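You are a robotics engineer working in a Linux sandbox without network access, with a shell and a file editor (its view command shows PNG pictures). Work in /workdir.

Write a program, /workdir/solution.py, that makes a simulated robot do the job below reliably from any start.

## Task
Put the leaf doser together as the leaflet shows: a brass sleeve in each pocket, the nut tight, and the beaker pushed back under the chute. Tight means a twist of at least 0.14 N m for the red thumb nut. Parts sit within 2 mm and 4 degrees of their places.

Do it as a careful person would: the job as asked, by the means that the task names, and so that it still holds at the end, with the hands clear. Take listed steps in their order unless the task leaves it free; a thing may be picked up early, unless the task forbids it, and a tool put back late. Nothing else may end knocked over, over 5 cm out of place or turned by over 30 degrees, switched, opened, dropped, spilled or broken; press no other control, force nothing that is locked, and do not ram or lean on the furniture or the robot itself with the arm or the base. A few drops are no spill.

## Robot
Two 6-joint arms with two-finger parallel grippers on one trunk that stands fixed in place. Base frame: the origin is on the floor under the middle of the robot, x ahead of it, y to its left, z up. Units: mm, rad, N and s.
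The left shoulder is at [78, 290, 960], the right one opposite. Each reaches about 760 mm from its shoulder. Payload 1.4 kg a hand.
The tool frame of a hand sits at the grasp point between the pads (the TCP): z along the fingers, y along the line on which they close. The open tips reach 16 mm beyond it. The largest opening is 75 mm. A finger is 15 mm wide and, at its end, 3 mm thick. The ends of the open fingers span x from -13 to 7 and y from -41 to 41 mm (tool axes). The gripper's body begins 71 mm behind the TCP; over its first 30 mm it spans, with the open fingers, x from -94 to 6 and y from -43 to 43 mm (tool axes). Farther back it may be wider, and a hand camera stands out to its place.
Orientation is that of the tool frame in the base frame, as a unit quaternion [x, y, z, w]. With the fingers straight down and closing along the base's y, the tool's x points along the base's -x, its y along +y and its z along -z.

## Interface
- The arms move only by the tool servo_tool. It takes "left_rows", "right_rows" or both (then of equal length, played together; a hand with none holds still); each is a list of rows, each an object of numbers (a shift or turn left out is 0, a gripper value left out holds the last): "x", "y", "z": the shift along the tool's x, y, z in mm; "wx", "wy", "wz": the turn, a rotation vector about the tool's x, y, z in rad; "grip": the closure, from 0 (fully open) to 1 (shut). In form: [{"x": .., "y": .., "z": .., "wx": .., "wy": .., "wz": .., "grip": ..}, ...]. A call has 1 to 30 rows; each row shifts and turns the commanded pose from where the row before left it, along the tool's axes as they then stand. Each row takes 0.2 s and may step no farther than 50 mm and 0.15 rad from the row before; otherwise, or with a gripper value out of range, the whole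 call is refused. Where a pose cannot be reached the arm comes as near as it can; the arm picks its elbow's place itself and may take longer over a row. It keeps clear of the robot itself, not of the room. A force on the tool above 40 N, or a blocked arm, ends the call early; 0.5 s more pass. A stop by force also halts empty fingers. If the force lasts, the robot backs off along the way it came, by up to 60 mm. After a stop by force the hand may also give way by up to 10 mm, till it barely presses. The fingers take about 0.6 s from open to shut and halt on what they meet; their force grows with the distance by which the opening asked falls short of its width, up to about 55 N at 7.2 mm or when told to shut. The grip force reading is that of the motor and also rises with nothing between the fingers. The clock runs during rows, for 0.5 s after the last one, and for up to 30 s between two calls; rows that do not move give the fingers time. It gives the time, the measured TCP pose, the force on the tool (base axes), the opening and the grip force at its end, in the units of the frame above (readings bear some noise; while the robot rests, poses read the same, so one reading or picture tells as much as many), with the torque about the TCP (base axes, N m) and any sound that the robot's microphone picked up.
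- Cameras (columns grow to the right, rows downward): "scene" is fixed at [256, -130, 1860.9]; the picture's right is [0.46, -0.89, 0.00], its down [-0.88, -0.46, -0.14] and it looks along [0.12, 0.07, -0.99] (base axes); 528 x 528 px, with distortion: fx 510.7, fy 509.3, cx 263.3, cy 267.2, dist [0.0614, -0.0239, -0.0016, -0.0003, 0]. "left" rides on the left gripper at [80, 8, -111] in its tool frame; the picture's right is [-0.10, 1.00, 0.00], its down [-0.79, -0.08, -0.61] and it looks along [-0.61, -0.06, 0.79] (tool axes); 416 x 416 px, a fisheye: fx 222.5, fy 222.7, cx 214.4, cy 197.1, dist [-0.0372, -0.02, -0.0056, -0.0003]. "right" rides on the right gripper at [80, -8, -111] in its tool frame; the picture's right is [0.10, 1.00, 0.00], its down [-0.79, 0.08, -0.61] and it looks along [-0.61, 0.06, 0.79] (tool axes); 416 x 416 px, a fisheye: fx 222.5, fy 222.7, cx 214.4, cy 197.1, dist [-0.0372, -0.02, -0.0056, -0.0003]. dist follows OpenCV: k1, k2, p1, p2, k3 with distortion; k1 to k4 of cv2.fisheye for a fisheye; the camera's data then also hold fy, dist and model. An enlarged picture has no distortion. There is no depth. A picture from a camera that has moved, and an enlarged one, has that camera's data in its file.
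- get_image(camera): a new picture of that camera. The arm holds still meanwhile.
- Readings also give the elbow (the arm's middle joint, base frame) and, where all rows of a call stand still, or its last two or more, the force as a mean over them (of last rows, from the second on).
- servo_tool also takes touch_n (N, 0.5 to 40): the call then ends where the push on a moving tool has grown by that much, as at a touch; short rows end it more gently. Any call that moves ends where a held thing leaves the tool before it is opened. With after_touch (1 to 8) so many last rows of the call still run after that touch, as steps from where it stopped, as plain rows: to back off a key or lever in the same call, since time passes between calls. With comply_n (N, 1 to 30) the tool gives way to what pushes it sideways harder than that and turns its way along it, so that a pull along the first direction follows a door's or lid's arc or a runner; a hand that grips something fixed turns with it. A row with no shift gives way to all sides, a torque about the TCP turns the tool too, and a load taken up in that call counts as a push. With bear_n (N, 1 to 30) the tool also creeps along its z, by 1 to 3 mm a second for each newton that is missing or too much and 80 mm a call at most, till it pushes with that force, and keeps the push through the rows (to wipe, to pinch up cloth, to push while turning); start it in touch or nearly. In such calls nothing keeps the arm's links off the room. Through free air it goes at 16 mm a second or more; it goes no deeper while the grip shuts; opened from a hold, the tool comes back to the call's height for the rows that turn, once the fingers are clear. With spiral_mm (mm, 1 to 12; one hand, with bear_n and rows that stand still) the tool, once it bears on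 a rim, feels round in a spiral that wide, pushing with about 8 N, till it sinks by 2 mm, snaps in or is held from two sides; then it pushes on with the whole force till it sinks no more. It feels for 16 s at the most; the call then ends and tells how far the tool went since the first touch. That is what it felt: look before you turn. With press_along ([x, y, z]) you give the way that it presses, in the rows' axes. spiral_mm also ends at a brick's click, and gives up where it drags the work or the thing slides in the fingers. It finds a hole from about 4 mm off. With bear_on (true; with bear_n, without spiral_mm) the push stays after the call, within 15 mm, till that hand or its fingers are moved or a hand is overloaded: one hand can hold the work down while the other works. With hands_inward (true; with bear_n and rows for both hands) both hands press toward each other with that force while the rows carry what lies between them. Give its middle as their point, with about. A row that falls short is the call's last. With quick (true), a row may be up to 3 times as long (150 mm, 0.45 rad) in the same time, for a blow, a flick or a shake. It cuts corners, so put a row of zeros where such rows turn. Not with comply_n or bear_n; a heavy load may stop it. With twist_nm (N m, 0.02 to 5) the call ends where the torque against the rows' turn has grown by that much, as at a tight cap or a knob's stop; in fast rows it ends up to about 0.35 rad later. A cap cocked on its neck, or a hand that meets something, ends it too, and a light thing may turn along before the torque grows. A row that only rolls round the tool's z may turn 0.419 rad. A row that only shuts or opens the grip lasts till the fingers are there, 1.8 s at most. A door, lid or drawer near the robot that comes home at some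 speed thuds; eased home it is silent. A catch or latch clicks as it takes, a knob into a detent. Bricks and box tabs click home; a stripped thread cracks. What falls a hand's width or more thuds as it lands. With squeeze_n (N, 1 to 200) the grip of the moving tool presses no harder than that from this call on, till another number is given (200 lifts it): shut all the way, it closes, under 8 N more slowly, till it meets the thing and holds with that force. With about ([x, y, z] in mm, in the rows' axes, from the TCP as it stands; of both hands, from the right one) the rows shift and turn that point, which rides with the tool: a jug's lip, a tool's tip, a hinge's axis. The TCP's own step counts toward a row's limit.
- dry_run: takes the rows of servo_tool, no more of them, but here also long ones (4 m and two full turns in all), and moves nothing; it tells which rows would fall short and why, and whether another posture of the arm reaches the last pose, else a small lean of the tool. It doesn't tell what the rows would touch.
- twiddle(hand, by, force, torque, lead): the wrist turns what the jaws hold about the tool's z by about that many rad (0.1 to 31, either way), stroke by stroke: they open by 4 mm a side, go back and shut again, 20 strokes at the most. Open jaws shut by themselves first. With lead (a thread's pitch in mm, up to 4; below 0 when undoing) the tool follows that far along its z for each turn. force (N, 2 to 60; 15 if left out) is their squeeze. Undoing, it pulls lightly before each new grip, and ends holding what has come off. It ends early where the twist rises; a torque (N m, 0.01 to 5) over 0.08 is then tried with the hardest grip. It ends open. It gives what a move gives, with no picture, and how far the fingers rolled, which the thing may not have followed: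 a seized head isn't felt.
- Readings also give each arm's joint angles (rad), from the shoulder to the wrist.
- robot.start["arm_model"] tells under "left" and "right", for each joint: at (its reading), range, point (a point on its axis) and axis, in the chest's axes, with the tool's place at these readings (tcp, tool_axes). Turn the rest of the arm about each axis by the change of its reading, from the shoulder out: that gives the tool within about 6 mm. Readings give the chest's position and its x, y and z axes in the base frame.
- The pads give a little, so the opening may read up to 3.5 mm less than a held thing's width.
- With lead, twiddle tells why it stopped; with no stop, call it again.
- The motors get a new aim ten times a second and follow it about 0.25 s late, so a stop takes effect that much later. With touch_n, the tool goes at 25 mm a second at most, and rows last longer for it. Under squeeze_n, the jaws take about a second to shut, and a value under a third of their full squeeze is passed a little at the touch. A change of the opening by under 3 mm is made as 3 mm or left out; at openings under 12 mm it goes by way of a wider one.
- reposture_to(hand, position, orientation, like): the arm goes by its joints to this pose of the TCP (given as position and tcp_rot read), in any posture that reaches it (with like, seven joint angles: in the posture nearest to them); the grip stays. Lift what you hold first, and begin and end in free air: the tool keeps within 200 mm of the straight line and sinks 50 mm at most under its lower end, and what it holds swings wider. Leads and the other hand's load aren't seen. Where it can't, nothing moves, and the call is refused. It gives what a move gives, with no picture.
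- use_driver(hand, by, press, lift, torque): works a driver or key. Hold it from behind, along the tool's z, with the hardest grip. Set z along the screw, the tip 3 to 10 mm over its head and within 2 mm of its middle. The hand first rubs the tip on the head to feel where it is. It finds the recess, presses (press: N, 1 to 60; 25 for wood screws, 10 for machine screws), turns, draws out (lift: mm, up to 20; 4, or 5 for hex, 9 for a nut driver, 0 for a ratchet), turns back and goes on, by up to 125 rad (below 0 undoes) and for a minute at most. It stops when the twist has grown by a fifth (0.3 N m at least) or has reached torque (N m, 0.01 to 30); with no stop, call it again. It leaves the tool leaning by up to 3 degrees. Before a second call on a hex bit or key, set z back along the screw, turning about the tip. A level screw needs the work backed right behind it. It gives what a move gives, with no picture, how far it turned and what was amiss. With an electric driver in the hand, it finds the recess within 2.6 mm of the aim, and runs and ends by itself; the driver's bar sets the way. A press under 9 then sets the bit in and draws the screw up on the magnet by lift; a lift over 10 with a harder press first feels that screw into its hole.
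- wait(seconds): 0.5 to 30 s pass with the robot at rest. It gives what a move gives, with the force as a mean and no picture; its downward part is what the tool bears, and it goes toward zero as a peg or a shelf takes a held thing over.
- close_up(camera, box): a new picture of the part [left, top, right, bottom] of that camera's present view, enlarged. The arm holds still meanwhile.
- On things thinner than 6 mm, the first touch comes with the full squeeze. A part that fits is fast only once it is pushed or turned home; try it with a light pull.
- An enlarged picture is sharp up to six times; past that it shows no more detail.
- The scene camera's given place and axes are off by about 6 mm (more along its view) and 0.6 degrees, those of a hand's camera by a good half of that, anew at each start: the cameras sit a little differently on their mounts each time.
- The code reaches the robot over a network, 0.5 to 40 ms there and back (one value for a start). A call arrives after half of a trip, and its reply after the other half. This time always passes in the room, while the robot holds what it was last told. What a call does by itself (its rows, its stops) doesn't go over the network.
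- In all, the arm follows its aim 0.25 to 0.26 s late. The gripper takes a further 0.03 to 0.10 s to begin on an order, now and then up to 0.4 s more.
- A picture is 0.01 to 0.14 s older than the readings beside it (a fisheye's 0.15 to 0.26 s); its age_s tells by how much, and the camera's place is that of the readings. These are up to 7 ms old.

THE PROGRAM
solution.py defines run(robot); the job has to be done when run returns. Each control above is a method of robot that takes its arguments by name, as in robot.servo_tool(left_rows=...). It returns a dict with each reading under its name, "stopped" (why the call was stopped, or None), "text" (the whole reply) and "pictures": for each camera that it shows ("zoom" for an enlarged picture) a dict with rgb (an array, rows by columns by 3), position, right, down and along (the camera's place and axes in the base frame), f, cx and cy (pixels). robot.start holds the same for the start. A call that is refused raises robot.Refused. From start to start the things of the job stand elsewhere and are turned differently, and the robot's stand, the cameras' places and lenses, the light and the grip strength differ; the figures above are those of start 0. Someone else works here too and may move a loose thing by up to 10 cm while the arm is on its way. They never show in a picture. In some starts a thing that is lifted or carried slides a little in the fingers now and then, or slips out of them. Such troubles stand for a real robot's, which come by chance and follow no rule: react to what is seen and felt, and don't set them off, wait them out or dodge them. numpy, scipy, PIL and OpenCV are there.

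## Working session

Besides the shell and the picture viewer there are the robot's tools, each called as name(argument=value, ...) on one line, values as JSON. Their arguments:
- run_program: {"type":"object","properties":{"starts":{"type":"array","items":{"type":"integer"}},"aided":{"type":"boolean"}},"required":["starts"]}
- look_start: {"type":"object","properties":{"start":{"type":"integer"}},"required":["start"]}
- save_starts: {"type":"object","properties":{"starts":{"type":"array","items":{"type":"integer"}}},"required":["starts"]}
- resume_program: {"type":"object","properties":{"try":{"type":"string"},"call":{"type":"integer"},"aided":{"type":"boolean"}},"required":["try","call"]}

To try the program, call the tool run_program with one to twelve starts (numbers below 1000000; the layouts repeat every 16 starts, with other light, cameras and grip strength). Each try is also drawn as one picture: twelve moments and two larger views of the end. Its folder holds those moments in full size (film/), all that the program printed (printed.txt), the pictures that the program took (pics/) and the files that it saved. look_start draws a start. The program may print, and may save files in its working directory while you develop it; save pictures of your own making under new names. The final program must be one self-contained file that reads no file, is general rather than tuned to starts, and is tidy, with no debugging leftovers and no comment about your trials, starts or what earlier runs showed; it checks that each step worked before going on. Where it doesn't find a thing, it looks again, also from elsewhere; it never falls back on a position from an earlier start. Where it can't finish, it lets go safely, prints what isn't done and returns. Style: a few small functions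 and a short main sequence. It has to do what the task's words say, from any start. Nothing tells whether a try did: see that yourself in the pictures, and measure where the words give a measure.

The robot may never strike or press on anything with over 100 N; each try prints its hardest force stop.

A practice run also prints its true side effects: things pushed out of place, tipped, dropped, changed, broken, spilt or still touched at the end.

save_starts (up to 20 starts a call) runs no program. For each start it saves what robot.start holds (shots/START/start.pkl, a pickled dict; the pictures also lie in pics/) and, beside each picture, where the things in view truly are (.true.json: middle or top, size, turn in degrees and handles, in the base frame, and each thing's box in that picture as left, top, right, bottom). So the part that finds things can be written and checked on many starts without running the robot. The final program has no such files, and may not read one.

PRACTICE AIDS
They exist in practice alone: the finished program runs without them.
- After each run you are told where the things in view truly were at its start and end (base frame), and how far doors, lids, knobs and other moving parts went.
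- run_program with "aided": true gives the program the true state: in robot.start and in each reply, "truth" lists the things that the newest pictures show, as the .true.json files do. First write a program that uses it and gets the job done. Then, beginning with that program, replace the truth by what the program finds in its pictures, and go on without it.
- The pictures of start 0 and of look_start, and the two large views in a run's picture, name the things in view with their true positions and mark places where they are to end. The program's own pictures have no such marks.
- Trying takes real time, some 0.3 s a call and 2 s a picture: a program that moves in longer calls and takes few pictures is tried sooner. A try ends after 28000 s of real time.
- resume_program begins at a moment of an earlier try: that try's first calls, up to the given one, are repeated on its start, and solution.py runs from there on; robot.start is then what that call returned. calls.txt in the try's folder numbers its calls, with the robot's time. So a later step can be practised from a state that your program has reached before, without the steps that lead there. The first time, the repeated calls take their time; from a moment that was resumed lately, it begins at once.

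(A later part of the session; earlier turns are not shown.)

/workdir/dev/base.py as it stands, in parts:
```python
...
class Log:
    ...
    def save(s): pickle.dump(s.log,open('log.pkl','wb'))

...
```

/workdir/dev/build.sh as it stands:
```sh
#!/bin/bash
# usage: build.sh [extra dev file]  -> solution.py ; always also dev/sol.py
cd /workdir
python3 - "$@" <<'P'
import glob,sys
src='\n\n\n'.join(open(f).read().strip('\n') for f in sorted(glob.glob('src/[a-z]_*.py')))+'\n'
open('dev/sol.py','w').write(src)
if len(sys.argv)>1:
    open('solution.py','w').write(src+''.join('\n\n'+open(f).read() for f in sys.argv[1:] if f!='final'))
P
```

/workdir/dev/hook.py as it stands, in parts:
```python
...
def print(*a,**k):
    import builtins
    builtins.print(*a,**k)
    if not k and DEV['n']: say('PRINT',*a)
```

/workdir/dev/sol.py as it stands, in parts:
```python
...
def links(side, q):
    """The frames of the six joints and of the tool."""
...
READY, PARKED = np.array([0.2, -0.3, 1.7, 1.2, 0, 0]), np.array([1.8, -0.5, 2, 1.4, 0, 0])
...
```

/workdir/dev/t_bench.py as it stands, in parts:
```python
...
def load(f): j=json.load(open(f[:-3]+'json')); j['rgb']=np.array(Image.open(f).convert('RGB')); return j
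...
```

```bash
cd /workdir && cat src/g_*.py src/h_*.py 
```

```text
# --------------------------------------------------------------- surveying

def scene_view(robot, camera, points):
    """One sharp picture of the part of the scene that holds the points."""
    lens = robot.start['pictures']['scene']
    size, points = np.array(lens['rgb'].shape[1::-1]), carry(inv(camera), points)
    u, side = raw_pixels(lens, points), int(300 * lens['f'] / np.median(norm(points, axis=1)))
    u = u[(u > 0).all(1) & (u < size).all(1)]
    corners = np.clip(u.min(0) + np.unique((u - u.min(0)) // (side - 6), axis=0) * (side - 6) - 3, 0, size - side)
    boxes = [(0, 0, *size)] + [(*corner, *corner + side) for corner in corners]
    whole, *tiles = (robot.close_up(camera='scene', box=[int(n) for n in box])['pictures']['zoom'] for box in boxes)
    return View(mosaic(whole, tiles))


def work_space(pose):
    return carry(pose, list(product(range(-180, 261, 20), range(-500, 501, 20), (0, 100))))


def find_bench(robot):
    """The bench with its leaflet, and a scene picture whose camera is placed so as to agree with it."""
    lens, shape = robot.start['pictures']['scene'], SHAPES['stand and board']
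    camera = camera_pose(lens)
    whole = View(robot.close_up(camera='scene', box=[0, 0, *lens['rgb'].shape[1::-1]])['pictures']['zoom'])
    guesses = shift(*np.array(list(product((470, 600), (-70, 70), [BOARD_TOP]))).T)[:, None] @ spin(Z, np.linspace(-.2, .2, 9))
    pose = locate(Sight(whole, camera), shape, guesses.reshape(-1, 4, 4), 70, 2)
    view = scene_view(robot, camera, work_space(pose))
    C = fit([view], shape, inv(camera) @ pose, spread(12, 12, 10, .012, .012, .03))[0]
    if agreement(view, shape, C, ()) < 0.3:
        raise Trouble('the stand is not in sight')
    seen = camera @ C
    bench = Bench(shift(*seen[:2, 3], BOARD_TOP) @ spin(Z, np.arctan2(seen[Y, X], seen[X, X])))
    sight = Sight(view, bench.pose @ inv(C))
    guesses = bench.pose @ shift(230, 0, -BOARD) @ spin(Z, np.linspace(-.7, .7, 29))
    bench.fixtures.append(Thing('leaflet', locate(sight, SHAPES['leaflet'], guesses, 260, 8)))
    return bench, sight


def viewpoint(arm, things, spot, distance, avoid=()):
    """A posture from which the hand camera looks down on a spot, unlike those to avoid."""
    q = RANDOM.uniform((-1.2, -0.6, 0.8, -0.3, -1, -1), (1.2, 1.2, 2.4, 1.4, 1, 1), (4000, 6))
    cameras = arm.tool_at(q) @ arm.mount
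    rays = spot - cameras[:, :3, 3]
    away = norm(rays, axis=1)
    sideways = norm(rays / away[:, None] - cameras[:, :3, :3] @ (0, -0.3, 0.95), axis=1)
    costs = 5 * sideways ** 2 + 4 * np.log(away / distance) ** 2 + rays[:, Z] / away
    costs += sum(np.exp(-norm(q - other, axis=1) ** 2) for other in avoid)
    q = q[np.argsort(costs)[:200]]
    return q[np.argmax(arm.clearances(q, FULL_GAP, things).min(1) > 45)]


def calibrate(arm, bench):
    """Looks at the stand from several postures to learn the arm's errors."""
    target, postures = Thing('stand and board', bench.pose), []
    for distance in (420, 300, 300):
        postures.append(viewpoint(arm, bench.things(), bench.stand.middle, distance, postures))
        arm.travel(postures[-1], bench.things())
        if not arm.measure([arm.look(bench.stand.points, 30)], target, FIXED, bench.things()):
            print(f'the {arm.name} camera did not make out the stand')
    arm.park(bench.things())


FIXED = spread(.2, .2, .2, .001, .001, .001)


class Cell:
    """The robot at its bench."""

    def __init__(self, robot):
        self.robot, self.arms, self.postures, self.mishaps = robot, [], [], 0
        self.bench, self.camera = None, None
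        self.arms += [Arm(robot, name, self.arms) for name in SIDES]

    def get_ready(self):
        for arm in self.arms:
            arm.follow([READY * (arm.side, 1, 1, 1, 1, 1)], FULL_GAP)
            arm.find_fingers()
            arm.park([])
        self.bench, sight = find_bench(self.robot)
        self.camera = sight.camera
        self.bench.update(sight)
        for arm in self.arms:
            calibrate(arm, self.bench)

    def survey(self):
        for arm in self.arms:
            arm.park(self.bench.things())
        self.bench.update(Sight(scene_view(self.robot, self.camera, work_space(self.bench.pose)), self.camera))

    def inspect(self, spot, radius, target=None):
        """Looks at a spot with the nearer hand's camera, from a new side each time; gives the parts found."""
        arm = min(self.arms, key=lambda arm: abs(spot[Y] - 300 * arm.side))
        self.postures.append(viewpoint(arm, self.bench.things(), spot, 2.1 * radius, self.postures))
        try:
            arm.travel(self.postures[-1], self.bench.things(), FULL_GAP)
        except Trouble as trouble:
            print(f'looking: {trouble}')
            return []
        return self.bench.update(arm.sight(arm.look(spot, radius)), target)

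    def find(self, kind):
        """A loose part of this kind that has just been seen from close by."""
        bench, self.postures = self.bench, []
        sweep = carry(bench.pose, list(product((-60, 140), (-150, 150, -400, 400), [0])))
        for spot in [None, *sweep, None, *sweep, None]:
            for part in sorted(bench.loose(kind), key=lambda part: abs(np.sin(tilt(part.pose))) + part.middle[X] / 1000):
                found = [other for other in self.inspect(part.middle, 125, part) if other.kind == kind]
                if found:
                    return found[0]
            self.survey() if spot is None else self.inspect(spot, 170)
        raise Hopeless(f'the {kind} is nowhere to be seen')
# ----------------------------------------------------------------- the job

NUT_SEAT, STROKE = 154.8, 1.22
# What each part goes onto, and where it then sits on that.
SEATS = {
    'chute': ('stand', [shift(-PITCH_CIRCLE, 0, DECK_TOP - 39)]),
    'wheel': ('stand', [shift(z=DECK_TOP)]),
    'sleeve': ('wheel', POCKETS),
    'cover': ('stand', [shift(z=142.4)]),
    'nut': ('stand', [shift(z=NUT_SEAT + 7.3)]),
    'hopper': ('cover', [shift(PITCH_CIRCLE, 0, 12)]),
    'lid': ('hopper', [shift(z=107.9)]),
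    'beaker': ('stand', [shift(-97, 0, BASE_TOP)]),
}


def host_of(bench, kind):
    return next(thing for thing in bench.things() if thing.kind == SEATS[kind][0])


def free_seats(bench, kind):
    """The poses on its host at which a part may end, all that look alike included."""
    host = host_of(bench, kind)
    taken = [part.pose[:3, 3] for part in bench.all(kind) if part.mounted]
    return np.concatenate([seat @ symmetries(kind) for seat in SEATS[kind][1]
                           if all(norm((host.pose @ seat)[:3, 3] - place) > 35 for place in taken)])


def take(arm, bench, part, hold, gap):
    """Looks at the part from close by, grips it and lifts it."""
    goal = part.pose @ hold
    arm.travel(arm.joints_for(shift(*way_back(part.kind, goal)) @ goal), bench.things(), gap)
    if not arm.measure([arm.look(part.points, 12)], part, bench.doubt(part, 4), bench.things()):
        raise Trouble(f'the {part.kind} is not where it was')
    goal = part.pose @ hold
    if not np.isfinite(effort(arm, goal[None], gap, way_back(part.kind, goal), bench.things(part), 2)[0]):
        raise Trouble(f'the {part.kind} cannot be gripped as planned')
    for _ in range(3):
        arm.approach(goal, way_back(part.kind, goal))
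        if norm(between(arm.tool @ shift(*PAD), goal @ shift(*PAD))[:3]) < 2.2:
            break
    arm.grip(part, shift(y=-carry(inv(arm.tool) @ goal, PAD)[0, Y]) @ inv(arm.tool) @ part.pose, squeeze_n=200)
    arm.lift()
    arm.measure_grasp([arm.look(carry(arm.tool @ arm.grasp, part.shape.points), 12)], bench.things())


def easiest(arm, bench, poses, lift):
    """Of these poses of the held part, the index of the one that the arm reaches best from above."""
    costs = effort(arm, poses @ inv(arm.grasp), arm.gap + 8, lift * UP, bench.things(arm.held), 2)
    if not np.isfinite(costs.min()):
        raise Trouble(f'the {arm.held.kind} cannot be put there as it is held')
    return costs.argmin()


def set_down(arm, bench, places):
    part = arm.held
    poses = np.concatenate([place @ symmetries(part.kind) for place in places])
    pose = poses[easiest(arm, bench, shift(z=4) @ poses, BACK_OFF)]
    arm.travel(arm.joints_for(shift(z=BACK_OFF) @ pose @ inv(arm.grasp)), bench.things())
    arm.approach(shift(z=10) @ pose @ inv(arm.grasp), (BACK_OFF - 10) * UP)
    arm.approach(shift(z=-4) @ pose @ inv(arm.grasp), BACK_OFF * UP, free=False)
    say('SET', (arm.tool @ arm.grasp - pose)[:3, 3])
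    part.pose = pose
    arm.let_go()
    arm.shift_by(way_back(part.kind, arm.tool))


def look_at_fit(arm, bench, wide=False):
    """Measures the held part and its host; gives how far the part is from its seat."""
    part, host = arm.held, host_of(bench, arm.held.kind)
    part.pose = arm.tool @ arm.grasp
    views = [arm.look(np.vstack([part.points, carry(host.pose @ part.seat, part.shape.points)]), 12)]
    if wide:
        views.insert(0, arm.look(bench.stand.points[bench.stand.shape.points[:, Z] > 95]))
    arm.measure_grasp(views[::-1], bench.things())
    if wide or host is bench.stand:
        arm.measure(views, bench.stand, FIXED, bench.things())
    if host is not bench.stand:
        arm.measure(views, host, host.doubt(0.3, 0.2, 0.003, 0.05 if host.kind == 'wheel' else 0.005), bench.things())
    part.pose = arm.tool @ arm.grasp
    return part.middle - carry(host.pose @ part.seat, part.shape.middle)[0]


def come_to(arm, bench, height, aside=(0, 0), free=True):
    """Lowers the held part to a height above its seat."""
    part = arm.held
    goal = shift(*aside, height) @ host_of(bench, part.kind).pose @ part.seat @ inv(arm.grasp)
    arm.approach(goal, min(DEPTHS[part.kind][0] + BACK_OFF - height, BACK_OFF) * UP, free)


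def carry_over(arm, bench):
    """Carries the held part over the free seat that the arm reaches best, and anew if it has turned in the fingers."""
    part, host = arm.held, host_of(bench, arm.held.kind)
    seats, (clear, _, release) = free_seats(bench, part.kind), DEPTHS[part.kind]
    for _ in range(3):
        grasp = arm.grasp
        seat = seats[easiest(arm, bench, shift(z=release + 4) @ host.pose @ seats, clear - release - 8 + HEADROOM)]
        arm.travel(arm.line(shift(z=clear) @ host.pose @ seat @ inv(grasp), BACK_OFF * UP)[-1], bench.things())
        part.seat = seat
        come_to(arm, bench, clear + 14)
        say('HIGH', look_at_fit(arm, bench, wide=True))
        if norm(between(grasp, arm.grasp)[3:]) < 0.12:
            break


def insert(arm, bench):
    """Feels the held part into its seat and lets go."""
    part, (_, entry, release) = arm.held, DEPTHS[arm.held.kind]
    for attempt in range(12):
        come_to(arm, bench, entry + 7)
        if not attempt:
            say('HOVER', look_at_fit(arm, bench))
        aside = 0.7 * np.sqrt(max(attempt - 1, 0)) * spin(Z, 2.4 * attempt)[:2, X]
        come_to(arm, bench, max(entry - 9, release - 3), aside, free=False)
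        offset = look_at_fit(arm, bench)
        say('PROBE', offset)
        if not max(entry - 4, release + 2) < offset[Z] < entry + 11:
            break
    if offset[Z] > max(entry - 4, release + 2):
        raise Trouble(f'the {part.kind} does not go in')
    if offset[Z] > release + 2:
        arm.shift_by((release - 4 - offset[Z]) * UP)
        say('DOWN', arm.reply[arm.name + '_contact_force'])
    arm.let_go()
    arm.shift_by(way_back(part.kind, arm.tool))


def is_seated(arm, bench, part, across, up):
    """Whether a part that has been let go is where it should be; if not, it is placed where it was last seen."""
    host, seat, postures = host_of(bench, part.kind), Thing(part.kind, part.pose), [arm.q]
    others, pose = bench.things(part), None
    for count in range(4):
        if count:
            postures.append(viewpoint(arm, bench.things(), seat.middle, 220, postures))
            with suppress(Trouble):
                arm.travel(postures[-1], bench.things(), FULL_GAP)
        views, seen = [arm.look(seat.points, 35)], Thing(part.kind, seat.pose)
        arm.measure(views, Thing(host.kind, host.pose), FIXED, bench.things(host))
        if arm.measure(views, seen, seen.doubt(2, 5, .03, .03), others):
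            pose, off = seen.pose, seen.middle - seat.middle
            say('END', six(between(seat.pose, pose)))
            if norm(off[:2]) < across and off[Z] < up and tilt(inv(seat.pose) @ pose) < 0.06:
                return True
    part.pose, part.seen = seat.pose if pose is None else pose, pose is not None
    print(f'the {part.kind} is not in its place')
    return False


def nut_height(arm, bench, nut):
    """Measures how far the nut still is above its seat."""
    (cover,) = bench.all('cover')
    views = [arm.look(np.vstack([cover.points, nut.points]), 5)]
    arm.measure(views, Thing('cover', cover.pose), FIXED, bench.things(cover))
    if not arm.measure(views, nut, nut.doubt(.3, 2, .01, .01), bench.things(), 0.25):
        raise Trouble('the nut is not on its stud')
    height = nut.pose[Z, 3] - BOARD_TOP - NUT_SEAT
    nut.pose = bench.pose @ shift(z=NUT_SEAT + height)
    return height


def twist(arm, axis, squeeze):
    """Grips the nut, turns it by one stroke or till the fingers slip, and lets go; gives the torque against the turn."""
    try:
        arm.set_gap(0, squeeze_n=squeeze)
        arm.glide(arm.joints_for(axis @ spin(Z, np.linspace(0, -STROKE, 16)[1:]) @ inv(axis) @ arm.tool))
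        return arm.reply[arm.name + '_torque'][Z]
    finally:
        arm.set_gap(46)


def tighten(arms, bench):
    """Turns the nut down and then, with a firmer grip each time, until it has twice resisted more than it must."""
    (nut,), holds, yaws = bench.all('nut'), grasps('nut')[0], -angles(36)
    tools = (bench.pose @ shift(z=NUT_SEAT - 3.5) @ spin(Z, yaws) @ holds[:, None]).reshape(-1, 4, 4)
    costs = np.array([effort(arm, tools, 46, 14 * UP, bench.things(nut)) for arm in arms]).reshape(2, -1, 36)
    a, g, k = np.unravel_index(sum(np.roll(costs, -i, 2) for i in range(8)).argmin(), costs.shape)
    arm, free, seated = arms[a], [0.05], []

    def unwinding():
        return shift(z=-3.5) @ nut.pose @ spin(Z, yaws[k] - np.linspace(STROKE, 0, 10)) @ holds[g]
    nut.pose = bench.pose @ shift(z=nut.pose[Z, 3] - BOARD_TOP)
    arm.travel(arm.line(unwinding()[-1], 30 * UP)[-1], bench.things(), 46)
    height = nut_height(arm, bench, nut)
    arm.approach(unwinding()[-1], 30 * UP, free=False)
    for count in range(60):
        with suppress(Trouble):
            (seated if height < 1 else free).append(twist(arm, bench.pose, 30 + 10 * max(0, len(seated) - 4)))
        path = arm.joints_for(unwinding())
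        arm.glide(path[norm(path - arm.q, axis=1).argmin():], gap=46)
        if count % 4 == 0 or height < 2.3:
            height = nut_height(arm, bench, nut)
        say('NUT', count, '%.2f' % height, free[-1], seated, carry(inv(nut.pose) @ arm.tool, PAD)[0])
        if np.sum(seated - np.median(free) > (0.2 if len(seated) < 12 else 0.14)) >= 2 and height < 1:
            return arm.shift_by(BACK_OFF * UP)
    raise Trouble('the nut does not get tight')


def push_beaker(arms, bench):
    """Pushes the beaker along the base with the fingertips until it stands in its stop."""
    (beaker,), home = bench.all('beaker'), bench.pose @ shift(0.6 - PITCH_CIRCLE, 0, BASE_TOP)
    pushes = home @ spin(Z, np.linspace(-.3, .3, 7)) @ shift(-20, 0, 20)
    pushes = (pushes[:, None] @ spin(Y, -np.radians(range(50, 76, 5))) @ DOWN @ shift(5, 0, -14.3)).reshape(-1, 4, 4)
    ways = np.cross(pushes[:, :3, Y], UP)
    for _ in range(4):
        left = home[:3, 3] - beaker.pose[:3, 3]
        backs = -(norm(left) + 11) * ways
        costs = np.array([effort(arm, pushes, 16, backs, bench.things(beaker)) for arm in arms])
        a, k = np.unravel_index((costs + 0.1 * norm(np.cross(ways, left), axis=1)).argmin(), costs.shape)
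        say('push', a, k, costs.min())
        arm, start = arms[a], shift(*backs[k]) @ pushes[k]
        arm.travel(arm.joints_for(shift(z=20) @ start), bench.things(), 16)
        arm.measure([arm.look(beaker.points, 50)], bench.stand, FIXED, bench.things())
        arm.approach(start, 20 * UP)
        arm.shift_by(pushes[k][:3, 3] - arm.tool[:3, 3] + 8 * ways[k] + 4 * UP)
        say('pushed', (arm.tool - pushes[k])[:3, 3], arm.reply[arm.name + '_contact_force'])
        arm.shift_by(20 * UP - 50 * ways[k])
        beaker.pose = home
        if is_seated(arm, bench, beaker, 1.8, 3):
            return
        if not beaker.seen:
            beaker.mounted = False
            break
    raise Trouble('the beaker does not reach its stop')
```

```bash
cd /workdir && cat src/i_*.py; cat dev/hook.py dev/x_job.py dev/t_bench.py; cat dev/cfg.txt; ls runs | tail -20
```

```text
def free_hand(cell, arm):
    """Backs off after a mishap and puts down what is still between the fingers."""
    with suppress(Trouble):
        if not arm.parked:
            arm.shift_by(30 * UP)
    if arm.held and arm.gap > 1.5:
        set_down(arm, cell.bench, stages(cell.arms, cell.bench, arm.held))
    elif arm.held:
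        middle = carry(arm.tool, PAD)
        arm.held.pose = shift(*middle[0, :2], cell.bench.level(middle)[0])
        arm.let_go()


def mount(cell, kind):
    """Gets one part of this kind onto its seat, by way of the table where no single grip will do."""
    bench, part = cell.bench, None
    for _ in range(6):
        host = host_of(bench, kind)
        part = part if part and part.seen else cell.find(kind)
        part, arm, hold, gap, stage = plan(cell.arms, bench, part, host.pose @ free_seats(bench, kind), cell.mishaps)
        take(arm, bench, part, hold, gap)
        if stage is not None:
            set_down(arm, bench, [stage])
            part.seen = False
            continue
        try:
            carry_over(arm, bench)
            insert(arm, bench)
        except Trouble as trouble:
            if part.seat is None or arm.held and arm.gap > 1.5:
                raise
            print(trouble)
            free_hand(cell, arm)
        part.pose = host.pose @ part.seat
        part.mounted = is_seated(arm, bench, part, 7, 2.5)
        if part.mounted:
            return
        cell.mishaps += 1
    raise Trouble(f'the {kind} does not get to its place')


def persist(cell, action):
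    """Does a step; after a mishap it frees the hands and tries again."""
    cell.mishaps = 0
    while cell.mishaps < 10:
        try:
            for arm in cell.arms if cell.mishaps else ():
                free_hand(cell, arm)
            return action()
        except Trouble as trouble:
            print(trouble)
            cell.mishaps += 1
    raise Hopeless('that went wrong too often')


def steps(cell):
    """The leaflet's steps, by name."""
    def put(kind):
        return f'put the {kind} in place', lambda: mount(cell, kind)

    def push_back():
        if cell.bench.loose('beaker') or not cell.bench.all('beaker'):
            mount(cell, 'beaker')
        push_beaker(cell.arms, cell.bench)
    return [('find the bench', cell.get_ready), *map(put, ['chute', 'wheel', *['sleeve'] * 5, 'cover', 'nut']),
            ('tighten the nut', lambda: tighten(cell.arms, cell.bench)), *map(put, ['hopper', 'lid']),
            ('push the beaker back', push_back)]


def run(robot):
    cell = Cell(robot)
    left = steps(cell)
    try:
        while left:
            persist(cell, left[0][1])
            left.pop(0)
    except (Hopeless, robot.Refused) as reason:
        print(reason)
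    for arm in cell.arms if cell.bench else ():
        with suppress(Trouble, robot.Refused):
            free_hand(cell, arm)
            arm.park(cell.bench.things())
    print('not done: ' + '; '.join(name for name, _ in left) if left else 'the doser is put together')
import sys, pickle, os, time; sys.path.insert(0,'/workdir/dev')
np.set_printoptions(precision=1,suppress=True,linewidth=200)
cv2.setNumThreads(1)
class Spy:
    def __init__(s,robot): s.r=robot; s.start=robot.start; s.Refused=robot.Refused; s.n=0; s.log=[]
    def __getattr__(s,name):
        if name.startswith('__'): raise AttributeError(name)
        def f(**kw):
            r=getattr(s.r,name)(**kw); s.n+=1; DEV['n']=s.n
            s.log.append((s.n,name,kw,{k:v for k,v in r.items() if k not in('pictures','arm_model')}|{'cam':camera_pose(p) for p in r.get('pictures',{}).values()}))
            if r.get('stopped'): say('STOP',r['stopped'])
            return r
        return f
DEV=dict(n=0,k=0,out=[],t=time.process_time())
def say(*a):
    with open('log.txt','a') as f: print('%3d'%DEV['n'],*a,file=f)
def six(e): return np.r_[e[:3],np.degrees(e[3:])]
_fit,_agree=fit,agreement
def fit(views,shape,prior,doubt,covers=()):
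    r=_fit(views,shape,prior,doubt,covers); DEV['fit']=(views,shape,prior,doubt,covers,r); return r
def shot(tag):
    views,shape,prior,doubt,covers,(C,H,q)=DEV['fit']; a=_agree(views[0],shape,C,covers); DEV['k']+=1
    say('  fit',tag,'%.2f'%a,six(between(prior,C)),'sd',six(np.sqrt(np.diag(doubt))),'->',six(np.sqrt(np.diag(inv(H+inv(doubt))))))
    os.makedirs('fits',exist_ok=True); name='fits/%03d_%03d_%s'%(DEV['n'],DEV['k'],tag.replace(' ','_'))
    v=views[-1]; im=np.clip(v.rgb,0,255).astype(np.uint8).copy()
    for x,y in outline(v,shape,C,covers,200)[1]: cv2.circle(im,(int(x*16),int(y*16)),12,(0,255,0),-1,cv2.LINE_AA,4)
    cv2.putText(im,'%d %s %.2f'%(DEV['n'],tag,a),(4,18),0,.6,(255,255,0),2,cv2.LINE_AA); cv2.imwrite(name+'.jpg',im[...,::-1])
    names={id(s):k for k,s in SHAPES.items()}
    pickle.dump(dict(views=[dict(jpg=cv2.imencode('.png',np.clip(v.rgb,0,255).astype(np.uint8))[1],f=v.f,cx=v.centre[0],cy=v.centre[1]) for v in views],kind=names.get(id(shape),'fingers'),prior=prior,doubt=doubt,C=C,H=H,covers=[(names.get(id(s),'fingers'),T) for s,T in covers],**DEV.get('arm',{})),open(name+'.pkl','wb'))
def _wrap(name,tag):
    f=getattr(Arm,name)
    def g(self,*a,**k):
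        DEV['arm']=dict(side=self.side,q=self.q,gap=self.gap,mount=self.mount,aim=self.aim,held=self.held and self.held.kind)
        t=tag(self,*a)
        try: return f(self,*a,**k)
        finally: shot(self.name[0]+' '+t)
    setattr(Arm,name,g)
_wrap('measure',lambda s,v,t,*a:t.kind[:6]); _wrap('measure_grasp',lambda s,*a:'held '+s.held.kind); _wrap('find_fingers',lambda s:'fingers')
def freeze(obj,path):
    class P(pickle.Pickler):
        def persistent_id(s,o):
            if isinstance(o,Spy): return 'ROBOT'
            if isinstance(o,Shape): return next((k for k,v in SHAPES.items() if v is o),None)
            if isinstance(o,type) and o.__name__ in globals() and globals()[o.__name__] is o: return 'class '+o.__name__
            if isinstance(o,View): return 'view'
    P(open(path,'wb')).dump(obj)
def thaw(path,robot=None):
    class U(pickle.Unpickler):
        def persistent_load(s,k): return robot if k=='ROBOT' else None if k=='view' else globals()[k[6:]] if k.startswith('class ') else SHAPES[k]
    return U(open(path,'rb')).load()

_app=Arm.approach
def _approach(self,goal,back,free=True):
    _app(self,goal,back,free); say('  app',(self.tool-goal)[:3,3],'q',(self.q-self.joints_for(goal))*1000,'F',self.reply[self.name+'_contact_force'])
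Arm.approach=_approach

def describe(p): return '%s %s tilt %.0f az %.0f'%(p.kind,p.middle.round(),np.degrees(tilt(p.pose)),np.degrees(np.arctan2(p.pose[1,2],p.pose[0,2])))
_update=Bench.update
def _upd(self,sight,target=None):
    t=time.process_time(); before=[(p.kind,p.pose,p.mounted,p is target) for p in self.parts]; r=_update(self,sight,target); DEV['k']+=1
    sc={id(p):s for j in self.judged.values() for s,p in j}
    say('update %.0fs'%(time.process_time()-t),target and describe(target),'->','; '.join(describe(p)+' %.2f'%sc[id(p)] for p in r),'missing',[k for k in COUNTS if len(self.all(k))<COUNTS[k]]); self.judged=None
    os.makedirs('fits',exist_ok=True); name='fits/%03d_%03d_update'%(DEV['n'],DEV['k']); v=sight.view; im=np.clip(v.rgb,0,255).astype(np.uint8).copy()
    pickle.dump(dict(png=cv2.imencode('.png',im)[1],f=v.f,cx=v.centre[0],cy=v.centre[1],camera=sight.camera,covers=[T for s,T in sight.covers],before=before,bench=self.pose,leaflet=self.fixtures[-1].pose),open(name+'.pkl','wb'))
    for p in self.parts:
        for x,y in outline(v,p.shape,inv(sight.camera)@p.pose,(),120)[1]: cv2.circle(im,(int(x*16),int(y*16)),12,(0,255,0) if p in r else (0,255,255),-1,cv2.LINE_AA,4)
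    cv2.putText(im,'%d'%DEV['n'],(4,18),0,.6,(255,255,0),2,cv2.LINE_AA); cv2.imwrite(name+'.jpg',im[...,::-1]); return r
Bench.update=_upd
_plan=plan
def plan(arms,bench,part,seats,m):
    t=time.process_time(); part,arm,hold,gap,stage=r=_plan(arms,bench,part,seats,m)
    say('plan',part.kind,arm.name,'pitch %.0f'%np.degrees(np.arccos(-hold[2,2])),'gap',gap,'stage',stage is not None and describe(Thing(part.kind,stage)),'%.0fs'%(time.process_time()-t)); return r
_take=take
def take(arm,bench,part,hold,gap):
    _take(arm,bench,part,hold,gap); say('taken',arm.gap,six(between(hold,inv(arm.grasp))))
def print(*a,**k):
    import builtins
    builtins.print(*a,**k)
    if not k and DEV['n']: say('PRINT',*a)
def run(robot):
    robot=Spy(robot); cfg=eval(open('/workdir/dev/cfg.txt').read())
    try:
        if robot.start.get('time_s',1)>0:
            DEV['n']=robot.n=cfg['call']; folder='/workdir/runs/'+cfg['run']
            robot.start=pickle.load(open(folder+'/start.pkl','rb')); cell,done=thaw(folder+'/state%d.pkl'%cfg['call'],robot)
            for arm in cell.arms: arm.hand=make_hand(arm.side)
        else: cell,done=Cell(robot),0
        pickle.dump(robot.start,open('start.pkl','wb'))
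        for name,action in steps(cell)[done:cfg['until']]:
            freeze((cell,done),'state%d.pkl'%robot.n); say('=====',name,done,'%.0f'%time.process_time()); done+=1
            persist(cell,action)
        freeze((cell,done),'state%d.pkl'%robot.n)
        for arm in cell.arms: free_hand(cell,arm); arm.park(cell.bench.things())
        print('DONE')
    finally:
        pickle.dump(robot.log,open('log.pkl','wb'))
import sys,json,glob,pickle
exec(open('/workdir/dev/sol.py').read()); from PIL import Image
np.set_printoptions(precision=1,suppress=True,linewidth=200); cv2.setNumThreads(1)
def load(f): j=json.load(open(f[:-3]+'json')); j['rgb']=np.array(Image.open(f).convert('RGB')); return j
for run in sys.argv[1:]:
    d='/workdir/runs/'+run
    class R:
        start=pickle.load(open(d+'/start.pkl','rb')); files=sorted(glob.glob(d+'/pics/*_zoom.png'))[2:]
        def close_up(s,camera,box): return {'pictures':{'zoom':load(s.files.pop(0))}}
    _l=locate; _a=agreement
    def locate(sight,shape,poses,reach,cell):
        T=_l(sight,shape,poses,reach,cell); print(run,'located',T[:3,3],np.degrees(np.arctan2(T[1,0],T[0,0])))
        if cell==2:
            im=sight.view.rgb.copy()
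            for x,y in outline(sight.view,shape,inv(sight.camera)@T)[1]: cv2.circle(im,(int(x),int(y)),1,(0,255,0),-1)
            cv2.imwrite('/workdir/pics/a.png',cv2.resize(im,(900,900))[...,::-1])
        return T
    def agreement(*a): s=_a(*a); print('agreement %.2f'%s); return s
    try: find_bench(R())
    except Exception as e: print(repr(e))
    locate=_l; agreement=_a
dict(run='',call=0,until=99)
028_start0
028_start2
028_start39
028_start5
029_start10
030_start49
030_start50
030_start53
030_start55
030_start57
030_start58
030_start59
030_start60
031_start64
031_start67
031_start68
031_start70
031_start72
031_start74
031_start78
```

```bash
cd /workdir && ls runs/031_start72 runs/031_start72/pics | head -40; ls shots | tr '\n' ' '; cat dev/los.py | head -40; df -h /workdir | tail -1
```

```text
runs/031_start72:
calls.txt
film
film.png
fits
log.pkl
log.txt
pics
printed.txt
solution.py
start.pkl
state0.pkl

runs/031_start72/pics:
000_left.json
000_left.png
000_right.json
000_right.png
000_scene.json
000_scene.png
002_zoom.json
002_zoom.png
006_zoom.json
006_zoom.png
009_zoom.json
009_zoom.png
010_zoom.json
010_zoom.png
011_zoom.json
011_zoom.png
012_zoom.json
012_zoom.png
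013_zoom.json
013_zoom.png
014_zoom.json
014_zoom.png
015_zoom.json
015_zoom.png
016_zoom.json
016_zoom.png
0 1 10 11 12 13 14 15 17 18 2 24 26 27 3 33 4 40 42 5 6 7 8 9 900 901 902 903 904 905 906 907 908 909 910 911 912 913 914 915 916 917 918 919 # los.py RUN STATE side call... : line of action of the contact in tool and bench frames
import sys; a=sys.argv[1:]
exec(open('/workdir/dev/sol.py').read()); exec(open('/workdir/dev/hook.py').read())
cell,done=thaw('/workdir/runs/%s/state%s.pkl'%(a[0],a[1])); L={n:r for n,_,_,r in pickle.load(open('/workdir/runs/%s/log.pkl'%a[0],'rb'))}
arm=cell.arms[a[2]=='r']; B=cell.bench
for c in map(int,a[3:]):
    arm.note(L[c]); T=arm.tool; F=np.array(L[c][arm.name+'_contact_force']); M=np.array(L[c][arm.name+'_torque'])*1000
    r=np.cross(F,M)/(F@F); u=F/norm(F); R=T[:3,:3].T
    print(c,'F',F,'M',M,'tool: point',R@r,'dir',(R@u).round(2).tolist(),'bench pts',*[carry(inv(B.pose),T[:3,3]+r+t*u)[0] for t in (0,60)])
/dev/vda        252G  5.1G   77G   7% /
```

```bash
cd /workdir && python3 - <<'P'
import json,glob,numpy as np
from PIL import Image, ImageDraw
fs=sorted(glob.glob('shots/*/pics/000_scene.json'),key=lambda f:int(f.split('/')[1]))
for f in fs:
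    j=json.load(open(f)); print(f.split('/')[1],np.round(j['position']).astype(int),round(j['f']),end=' | ')
ims=[]
for s in (900,905,910,919,907):
    ims.append(Image.open(f'shots/{s}/pics/000_scene.png').convert('RGB').resize((480,480)))
ims.append(Image.open('runs/031_start72/pics/'+sorted(p.split('/')[-1] for p in glob.glob('runs/031_start72/pics/*zoom.png'))[2]).convert('RGB').resize((480,480)))
M=Image.new('RGB',(1440,960))
for i,im in enumerate(ims): M.paste(im,(i%3*480,i//3*480))
M.save('pics/a.png')
P
```

```text
0 [ 256 -130 1861] 511 | 1 [  61 -362 2132] 691 | 2 [ 274  -95 1867] 496 | 3 [ 345  -66 1849] 466 | 4 [ 215 -105 1880] 436 | 5 [  37  -65 2193] 549 | 6 [ 225 -486 1680] 479 | 7 [  98   62 2158] 687 | 8 [  21  695 1434] 706 | 9 [ 194   96 1873] 477 | 10 [  28  -80 2183] 552 | 11 [ 273  136 1876] 540 | 12 [ 286 -154 1871] 457 | 13 [ 264  -86 1882] 449 | 14 [ 163 -143 1813] 478 | 15 [ 234  578 1664] 594 | 17 [ 157 -181 1870] 461 | 18 [ 240 -266 1817] 521 | 24 [  65 -352 2211] 612 | 26 [ 316 -162 1899] 497 | 27 [ 149  -35 1822] 427 | 33 [ 116  187 1870] 473 | 40 [ 271 -268 1876] 409 | 42 [ 178 -316 2197] 682 | 900 [-527  658 2198] 706 | 901 [ 287 -331 1791] 448 | 902 [ 288   28 1870] 460 | 903 [ 215  -14 1830] 468 | 904 [ 270 -216 1887] 415 | 905 [-536 1879 1627] 706 | 906 [ 117  -17 2220] 534 | 907 [ 407  801 1528] 519 | 908 [ 235 -220 1846] 453 | 909 [ 182 -543 1615] 495 | 910 [-297  717 2236] 706 | 911 [ 285 -316 1817] 461 | 912 [ 290 -254 1842] 446 | 913 [ -20  241 2140] 658 | 914 [ 274 -244 1830] 540 | 915 [ 238 -169 1865] 488 | 916 [ 161 -336 2186] 576 | 917 [ 192  579 1668] 476 | 918 [ 104 -302 2132] 661 | 919 [ 267  837 1139] 540 | 
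```

View /workdir/pics/a.png

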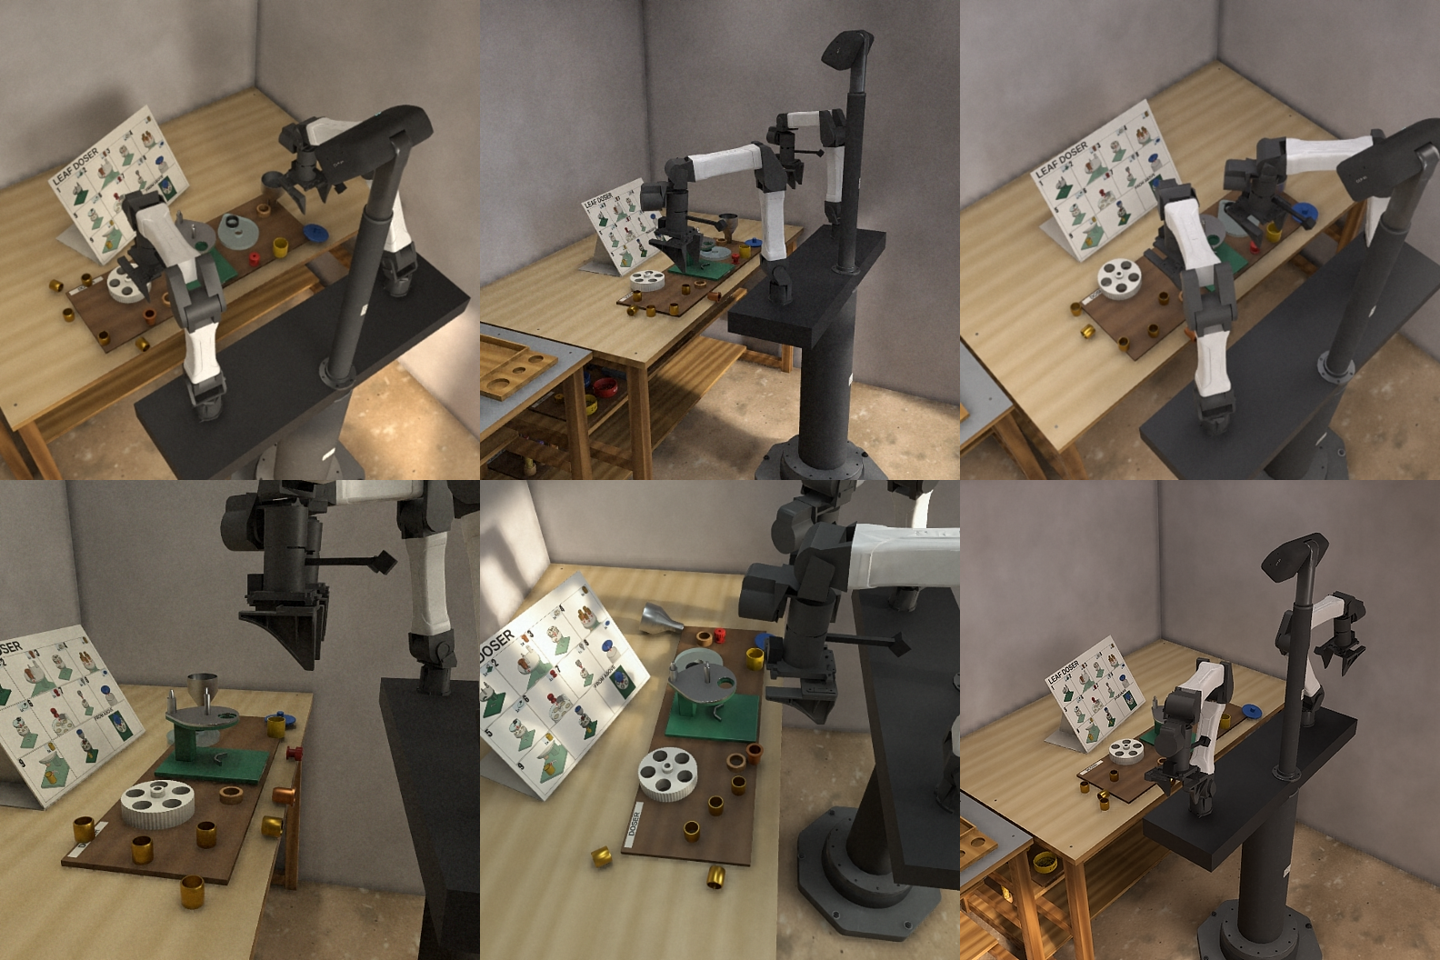

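```bash
cd /workdir && export OMP_NUM_THREADS=1 && dev/build.sh && cat > dev/t_park.py <<'P'
import json,glob
exec(open('/workdir/dev/sol.py').read()); np.set_printoptions(precision=2,suppress=True,linewidth=200)
cams={int(f.split('/')[3]):np.array(json.load(open(f))['position']) for f in glob.glob('/workdir/shots/*/pics/000_scene.json')}
for f in glob.glob('/workdir/runs/03*/pics/000_scene.json'): cams[int(f.split('/')[3].split('start')[1])]=np.array(json.load(open(f))['position'])
P=np.array(list(product(range(330,720,30),range(-440,441,30),[760])))
def hidden(side,q,eye):
    at=np.array([f[:3,3] for f in links(side,q)]); pts=np.vstack([np.linspace(a,b,6) for a,b in zip(at,at[1:])])
    r=(P-eye)/norm(P-eye,axis=1)[:,None]
    d=norm(np.cross((pts-eye)[:,None],r),axis=2).min(0)
    return (d<55).mean()
C=[PARKED,[2.5,-.5,2,1.4,0,0],[2.4,.5,1.5,.8,0,0],[2.4,.9,1.2,.5,0,0],[2.4,1.1,1.0,0,0,0],[1.8,.9,1.2,.5,0,0],[2.55,.7,1.9,.3,0,0]]
for q in C: print(q,[f[:3,3].round().astype(int).tolist() for f in links(1,np.array(q,float))][2:])
for s,e in sorted(cams.items()):
    h=np.array([hidden(1,np.array(q,float),e) for q in C]); hr=hidden(-1,PARKED*(-1,1,1,1,1,1),e)
    if h[0]>0 or hr>0: print(s,e.round(),h,'right %.2f'%hr)
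print(len(cams))
P
python3 dev/t_park.py
```

```text
[ 1.8 -0.5  2.   1.4  0.   0. ] [[84, 196, 1192], [30, 430, 1269], [26, 447, 1197], [26, 447, 1197], [26, 444, 1025]]
[2.5, -0.5, 2, 1.4, 0, 0] [[145, 236, 1192], [-47, 380, 1269], [-61, 391, 1197], [-61, 391, 1197], [-59, 389, 1025]]
[2.4, 0.5, 1.5, 0.8, 0, 0] [[-48, 399, 1192], [-231, 566, 1144], [-249, 583, 1074], [-249, 583, 1074], [-260, 593, 903]]
[2.4, 0.9, 1.2, 0.5, 0, 0] [[-107, 453, 1124], [-286, 617, 1052], [-314, 642, 989], [-314, 642, 989], [-349, 675, 824]]
[2.4, 1.1, 1.0, 0, 0, 0] [[-128, 472, 1080], [-307, 636, 1008], [-354, 679, 970], [-354, 679, 970], [-443, 761, 849]]
[1.8, 0.9, 1.2, 0.5, 0, 0] [[8, 521, 1124], [-46, 756, 1052], [-55, 794, 989], [-55, 794, 989], [-66, 840, 824]]
[2.55, 0.7, 1.9, 0.3, 0, 0] [[-98, 406, 1162], [-245, 505, 983], [-260, 515, 911], [-260, 515, 911], [-258, 513, 739]]
72 [-806. 1458. 2032.] [0.44 0.32 0.08 0.   0.   0.08 0.01] right 0.00
900 [-527.  658. 2198.] [0.16 0.11 0.   0.   0.   0.   0.  ] right 0.00
905 [-536. 1879. 1627.] [0.08 0.05 0.03 0.01 0.01 0.15 0.02] right 0.00
59
```

```bash
cd /workdir && export OMP_NUM_THREADS=1 && cat dev/ed.py && sed -i 's/^C=\[.*/C=[PARKED,[2.4,.9,1.2,.5,0,0],[2.4,1,.9,0,0,0],[2.4,1.1,.8,-.3,0,0],[2.5,1.1,.8,0,0,0],[2.5,1.2,.6,-.2,0,0]]/' dev/t_park.py && python3 dev/t_park.py; grep -v ' app ' runs/031_start64/log.txt | sed -n '/push the beaker/,$p' | cut -c1-170 | head -70
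```

```text
def sub(f,a,b):
    f='/workdir/src/'+[n for n in __import__('os').listdir('/workdir/src') if n.startswith(f+'_')][0]
    s=open(f).read(); assert s.count(a)==1,(f,a,s.count(a)); open(f,'w').write(s.replace(a,b))
[ 1.8 -0.5  2.   1.4  0.   0. ] [[84, 196, 1192], [30, 430, 1269], [26, 447, 1197], [26, 447, 1197], [26, 444, 1025]]
[2.4, 0.9, 1.2, 0.5, 0, 0] [[-107, 453, 1124], [-286, 617, 1052], [-314, 642, 989], [-314, 642, 989], [-349, 675, 824]]
[2.4, 1, 0.9, 0, 0, 0] [[-119, 464, 1103], [-304, 633, 1080], [-356, 681, 1056], [-356, 681, 1056], [-461, 777, 961]]
[2.4, 1.1, 0.8, -0.3, 0, 0] [[-128, 472, 1080], [-314, 642, 1057], [-368, 692, 1055], [-368, 692, 1055], [-490, 804, 1006]]
[2.5, 1.1, 0.8, 0, 0, 0] [[-145, 453, 1080], [-346, 603, 1057], [-402, 645, 1033], [-402, 645, 1033], [-517, 731, 938]]
[2.5, 1.2, 0.6, -0.2, 0, 0] [[-153, 459, 1056], [-355, 610, 1058], [-415, 655, 1056], [-415, 655, 1056], [-547, 753, 1007]]
72 [-806. 1458. 2032.] [0.44 0.   0.   0.   0.   0.  ] right 0.00
900 [-527.  658. 2198.] [0.16 0.   0.   0.   0.   0.  ] right 0.00
905 [-536. 1879. 1627.] [0.08 0.01 0.01 0.01 0.01 0.01] right 0.00
59
429 ===== push the beaker back 13 168
431 update 2s beaker [ 372. -220.  761.] tilt 0 az -157 -> beaker [ 366. -221.  763.] tilt 5 az -108 0.61 missing []
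431 plan beaker right pitch 50 gap 65.0 stage False 1s
433   fit r beaker 0.61 [ 1.8  4.4 -0.8 -4.8 -2.6 -0. ] sd [5.9 6.9 5.4 8.6 8.6 6.9] -> [0.4 0.1 0.2 0.2 0.2 6.9]
439   fit r held beaker 0.56 [ 0.5 -0.1  0.3 -0.5  0.4 -0. ] sd [3.7 1.2 2.5 1.7 4.6 1.7] -> [0.3 0.1 0.1 0.2 0.2 1.7]
439 taken 41.3 [ 0.2 -0.2  0.8 -0.4 -0.7  0.3]
443   fit r held beaker 0.60 [-1.5 -0.3  0.3 -0.5  1.   0. ] sd [3.7 1.2 2.5 1.7 4.6 1.7] -> [0.3 0.1 0.1 0.3 0.2 1.7]
443   fit r stand 0.49 [ 1.7  3.4  1.1 -0.   0.3  0.5] sd [2.8 3.9 3.7 0.7 0.6 0.7] -> [0.4 0.3 0.1 0.1 0.1 0.3]
443 HIGH [-5.8 -9.6 15.7]
445   fit r held beaker 0.59 [-0.2 -0.   0.   0.2  0.   0. ] sd [3.7 1.2 2.5 1.7 4.6 1.7] -> [0.3 0.1 0.1 0.3 0.3 1.7]
445   fit r stand 0.41 [ 0.1  0.3  0.4  0.1  0.  -0.1] sd [0.7 0.9 0.9 0.2 0.2 0.3] -> [0.5 0.3 0.2 0.1 0.1 0.3]
445 HOVER [-1.  -3.5 11.8]
447   fit r held beaker 0.53 [-0.3 -0.  -0.1 -0.1  0.  -0. ] sd [3.7 1.2 2.5 1.7 4.6 1.7] -> [0.3 0.1 0.1 0.2 0.2 1.7]
447   fit r stand 0.35 [ 0.  -1.5 -0.5 -0.1  0.1 -0.1] sd [0.7 0.9 0.9 0.2 0.2 0.3] -> [0.5 0.3 0.2 0.1 0.1 0.3]
447 PROBE [ 0.4  1.5 -0. ]
450   fit r stand 0.60 [ 0.5  0.3  1.3  0.1 -0.1 -0.2] sd [1.1 1.4 1.4 0.3 0.2 0.3] -> [0.4 0.2 0.2 0.1 0.1 0.2]
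450   fit r beaker 0.65 [ 3.4  1.3 -0.7 -0.   1.3 -0. ] sd [2.1 2.1 5.  1.7 1.7 1.7] -> [0.6 0.2 0.3 0.4 0.4 1.7]
450 END [ 3.3  1.3 -0.7 -0.   1.3  0. ]
450 push 1 33 0.5752662411080653
452   fit r stand 0.54 [ 0.4 -2.   1.5  0.2 -0.2 -0.2] sd [1.3 2.1 2.1 0.4 0.2 0.2] -> [0.7 0.4 0.2 0.2 0.1 0.2]
454 pushed [ 7.8 -1.8  2.5] [-2.3, -1.5, 1.5]
456   fit r stand 0.48 [-0.1  0.3 -0.5 -0.   0.1  0.1] sd [1.3 1.9 1.8 0.4 0.2 0.3] -> [0.7 0.3 0.2 0.2 0.1 0.2]
456   fit r beaker 0.42 [ 0.3 -9.  10.2  0.3  0.8  0.1] sd [2.2 2.1 5.  1.7 1.7 1.7] -> [1.  0.3 0.5 0.5 1.4 1.7]
456 END [ 0.4 -8.7 10.2  0.3  0.8  0. ]
458   fit r stand 0.45 [ 0.5  0.1 -1.5 -0.4  0.2  0.3] sd [2.  3.8 2.7 0.7 0.4 0.2] -> [0.4 0.2 0.3 0.1 0.1 0.2]
458   fit r beaker 0.06 [-1.  -2.2 -3.5 -0.5  0.4  0. ] sd [2.1 2.1 5.  1.7 1.7 1.7] -> [1.9 0.7 1.1 1.  0.8 1.7]
460   fit r stand 0.48 [-2.2 -0.3 -2.5  0.1  0.4 -0.5] sd [4.  2.8 4.  0.4 0.6 0.4] -> [0.4 0.3 0.2 0.1 0.1 0.2]
460   fit r beaker 0.06 [ 0.6 -1.1  1.2 -1.  -0.2 -0. ] sd [2.1 2.1 5.  1.7 1.7 1.7] -> [0.8 1.4 0.8 0.7 0.8 1.7]
462   fit r stand 0.48 [-6.8 -1.9 -6.7 -0.5  0.4  0.4] sd [3.4 1.3 2.4 0.3 0.6 0.3] -> [0.3 0.4 0.5 0.1 0.1 0.2]
462   fit r beaker 0.04 [ 1.4  0.4  8.3 -0.9  0.2 -0. ] sd [2.1 2.2 5.  1.7 1.7 1.7] -> [0.8 1.5 1.9 0.9 1.  1.7]
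462 PRINT the beaker is not in its place
462 push 1 21 0.4516996032763479
464   fit r stand 0.45 [ 3.4  3.7  5.1  0.8 -0.4 -0. ] sd [1.8 3.2 2.5 0.6 0.4 0.4] -> [0.7 0.5 0.3 0.2 0.1 0.2]
466 pushed [ 6.1 -3.8  1.3] [-1.9, -0.9, 1.6]
468   fit r stand 0.45 [-0.   1.5  0.4  0.1  0.1  0.2] sd [1.2 1.8 1.6 0.4 0.2 0.3] -> [0.7 0.5 0.2 0.2 0.1 0.2]
468   fit r beaker 0.31 [ 1.9 -9.3  9.6  0.1  0.3 -0. ] sd [2.2 2.2 5.  1.7 1.7 1.7] -> [1.4 0.3 0.4 0.5 1.4 1.7]
468 END [ 1.6 -8.8  9.6  0.2  0.3  0. ]
470   fit r stand 0.54 [-6.1 -0.3 -3.1  0.1  0.7  0.2] sd [3.4 2.4 2.8 0.5 0.7 0.3] -> [0.4 0.5 0.3 0.1 0.1 0.2]
470   fit r beaker 0.39 [-17.2   1.3  12.7  -2.2  -0.2  -0. ] sd [2.1 2.2 5.  1.7 1.7 1.7] -> [0.2 1.5 0.6 0.3 0.4 1.7]
470 END [-16.7   1.6  12.4  -2.2  -0.3  -0. ]
472   fit r stand 0.54 [ 7.1  6.6  5.9  0.8 -1.  -0.3] sd [2.5 3.4 2.5 0.5 0.4 0.4] -> [0.3 0.2 0.3 0.1 0.1 0.1]
472   fit r beaker 0.04 [ 0.4  0.6  1.2 -0.4 -0.  -0. ] sd [2.1 2.1 5.  1.7 1.7 1.7] -> [1.7 0.9 1.7 1.1 1.  1.7]
474   fit r stand 0.46 [-2.4  2.4 -3.  -0.   0.1  0.2] sd [1.3 1.9 2.  0.5 0.3 0.4] -> [0.3 0.4 1.  0.1 0.2 0.2]
474   fit r beaker 0.06 [-0.4 -0.1  1.3  1.1  0.1  0. ] sd [2.1 2.1 5.1 1.7 1.7 1.7] -> [1.4 0.7 2.5 0.7 0.7 1.7]
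474 PRINT the beaker is not in its place
474 push 1 21 0.4463203864505815
476   fit r stand 0.42 [ 1.   0.7  1.2  0.3 -0.  -0.1] sd [1.5 2.4 2.2 0.6 0.3 0.3] -> [0.6 0.5 0.2 0.2 0.1 0.2]
478 pushed [ 7.6 -3.9  2. ] [-1.1, -0.6, 1.0]
480   fit r stand 0.45 [0.1 1.  0.5 0.1 0.1 0.1] sd [1.2 1.8 1.6 0.4 0.2 0.3] -> [0.7 0.4 0.2 0.2 0.1 0.2]
480   fit r beaker 0.27 [ 2.2 -9.2  9.6 -0.   0.8  0. ] sd [2.2 2.1 5.  1.7 1.7 1.7] -> [1.4 0.3 0.5 0.6 1.4 1.7]
482   fit r stand 0.57 [-4.4 -1.6 -2.1 -0.3  0.8 -0.1] sd [3.8 2.9 2.6 0.4 0.5 0.3] -> [0.5 0.4 0.7 0.1 0.1 0.2]
482   fit r beaker 0.06 [-0.1 -0.   1.5 -0.4  0.5  0. ] sd [2.2 2.1 5.  1.7 1.7 1.7] -> [1.2 0.9 1.9 0.7 0.6 1.7]
484   fit r stand 0.65 [ 0.5  3.2  2.5  0.3 -0.   0.4] sd [2.3 2.8 2.3 0.4 0.4 0.4] -> [0.3 0.2 0.9 0.1 0.1 0.2]
484   fit r beaker 0.04 [-1.9  1.1 -1.6  0.2  0.4  0. ] sd [2.1 2.1 5.1 1.7 1.7 1.7] -> [0.9 0.8 3.9 1.  0.7 1.7]
486   fit r stand 0.59 [-1.2 -2.  -0.8 -0.1  0.1 -0.1] sd [1.6 2.5 2.2 0.4 0.3 0.2] -> [0.3 0.3 0.5 0.1 0.1 0.2]
486   fit r beaker 0.08 [ 0.5  0.4  1.4 -0.5 -0.3  0. ] sd [2.1 2.1 5.  1.7 1.7 1.7] -> [1.1 0.8 1.9 0.7 0.8 1.7]
486 PRINT the beaker is not in its place
486 PRINT the beaker does not reach its stop
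489 update 2s beaker [430. -20. 775.] tilt 0 az 0 -> beaker [419.  10. 775.] tilt 0 az -143 0.59 missing []
489 plan beaker left pitch 60 gap 65.0 stage False 1s
494   fit l beaker 0.60 [-2.1 -1.7 -0.3 -0.2  0.2  0.1] sd [5.4 4.7 3.4 0.4 0.8 6.9] -> [0.3 0.1 0.1 0.2 0.2 6.9]
500   fit l held beaker 0.69 [-3.   0.  -0.2  0.1  0.1 -0. ] sd [3.5 1.2 2.5 1.7 4.6 1.7] -> [0.4 0.1 0.2 0.2 0.7 1.7]
500 taken 41.9 [ 1.   0.   3.1 -0.3  0.1 -0.1]
504   fit l held beaker 0.71 [-0.   0.  -0.1  0.1  0.2  0. ] sd [3.6 1.2 2.5 1.7 4.6 1.7] -> [0.5 0.1 0.2 0.3 0.8 1.7]
504   fit l stand 0.45 [ 3.   0.3  1.3 -0.3 -0.1  0.4] sd [2.4 3.5 2.5 0.5 0.4 0.5] -> [0.4 0.2 0.1 0.1 0.1 0.2]
504 HIGH [-2.9  2.1 19.3]
506   fit l held beaker 0.70 [ 0.2 -0.   0.  -0.  -0.2  0. ] sd [3.6 1.2 2.5 1.7 4.6 1.7] -> [0.5 0.1 0.2 0.3 1.  1.7]
506   fit l stand 0.40 [-0.1 -0.4  0.1 -0.   0.  -0.1] sd [0.7 0.9 0.9 0.2 0.2 0.2] -> [0.5 0.3 0.2 0.1 0.1 0.2]
506 HOVER [ 0.5  0.6 14.6]
508   fit l held beaker 0.69 [-0.2  0.  -0.   0.   0.1 -0. ] sd [3.6 1.2 2.5 1.7 4.6 1.7] -> [0.4 0.1 0.2 0.2 0.8 1.7]
```

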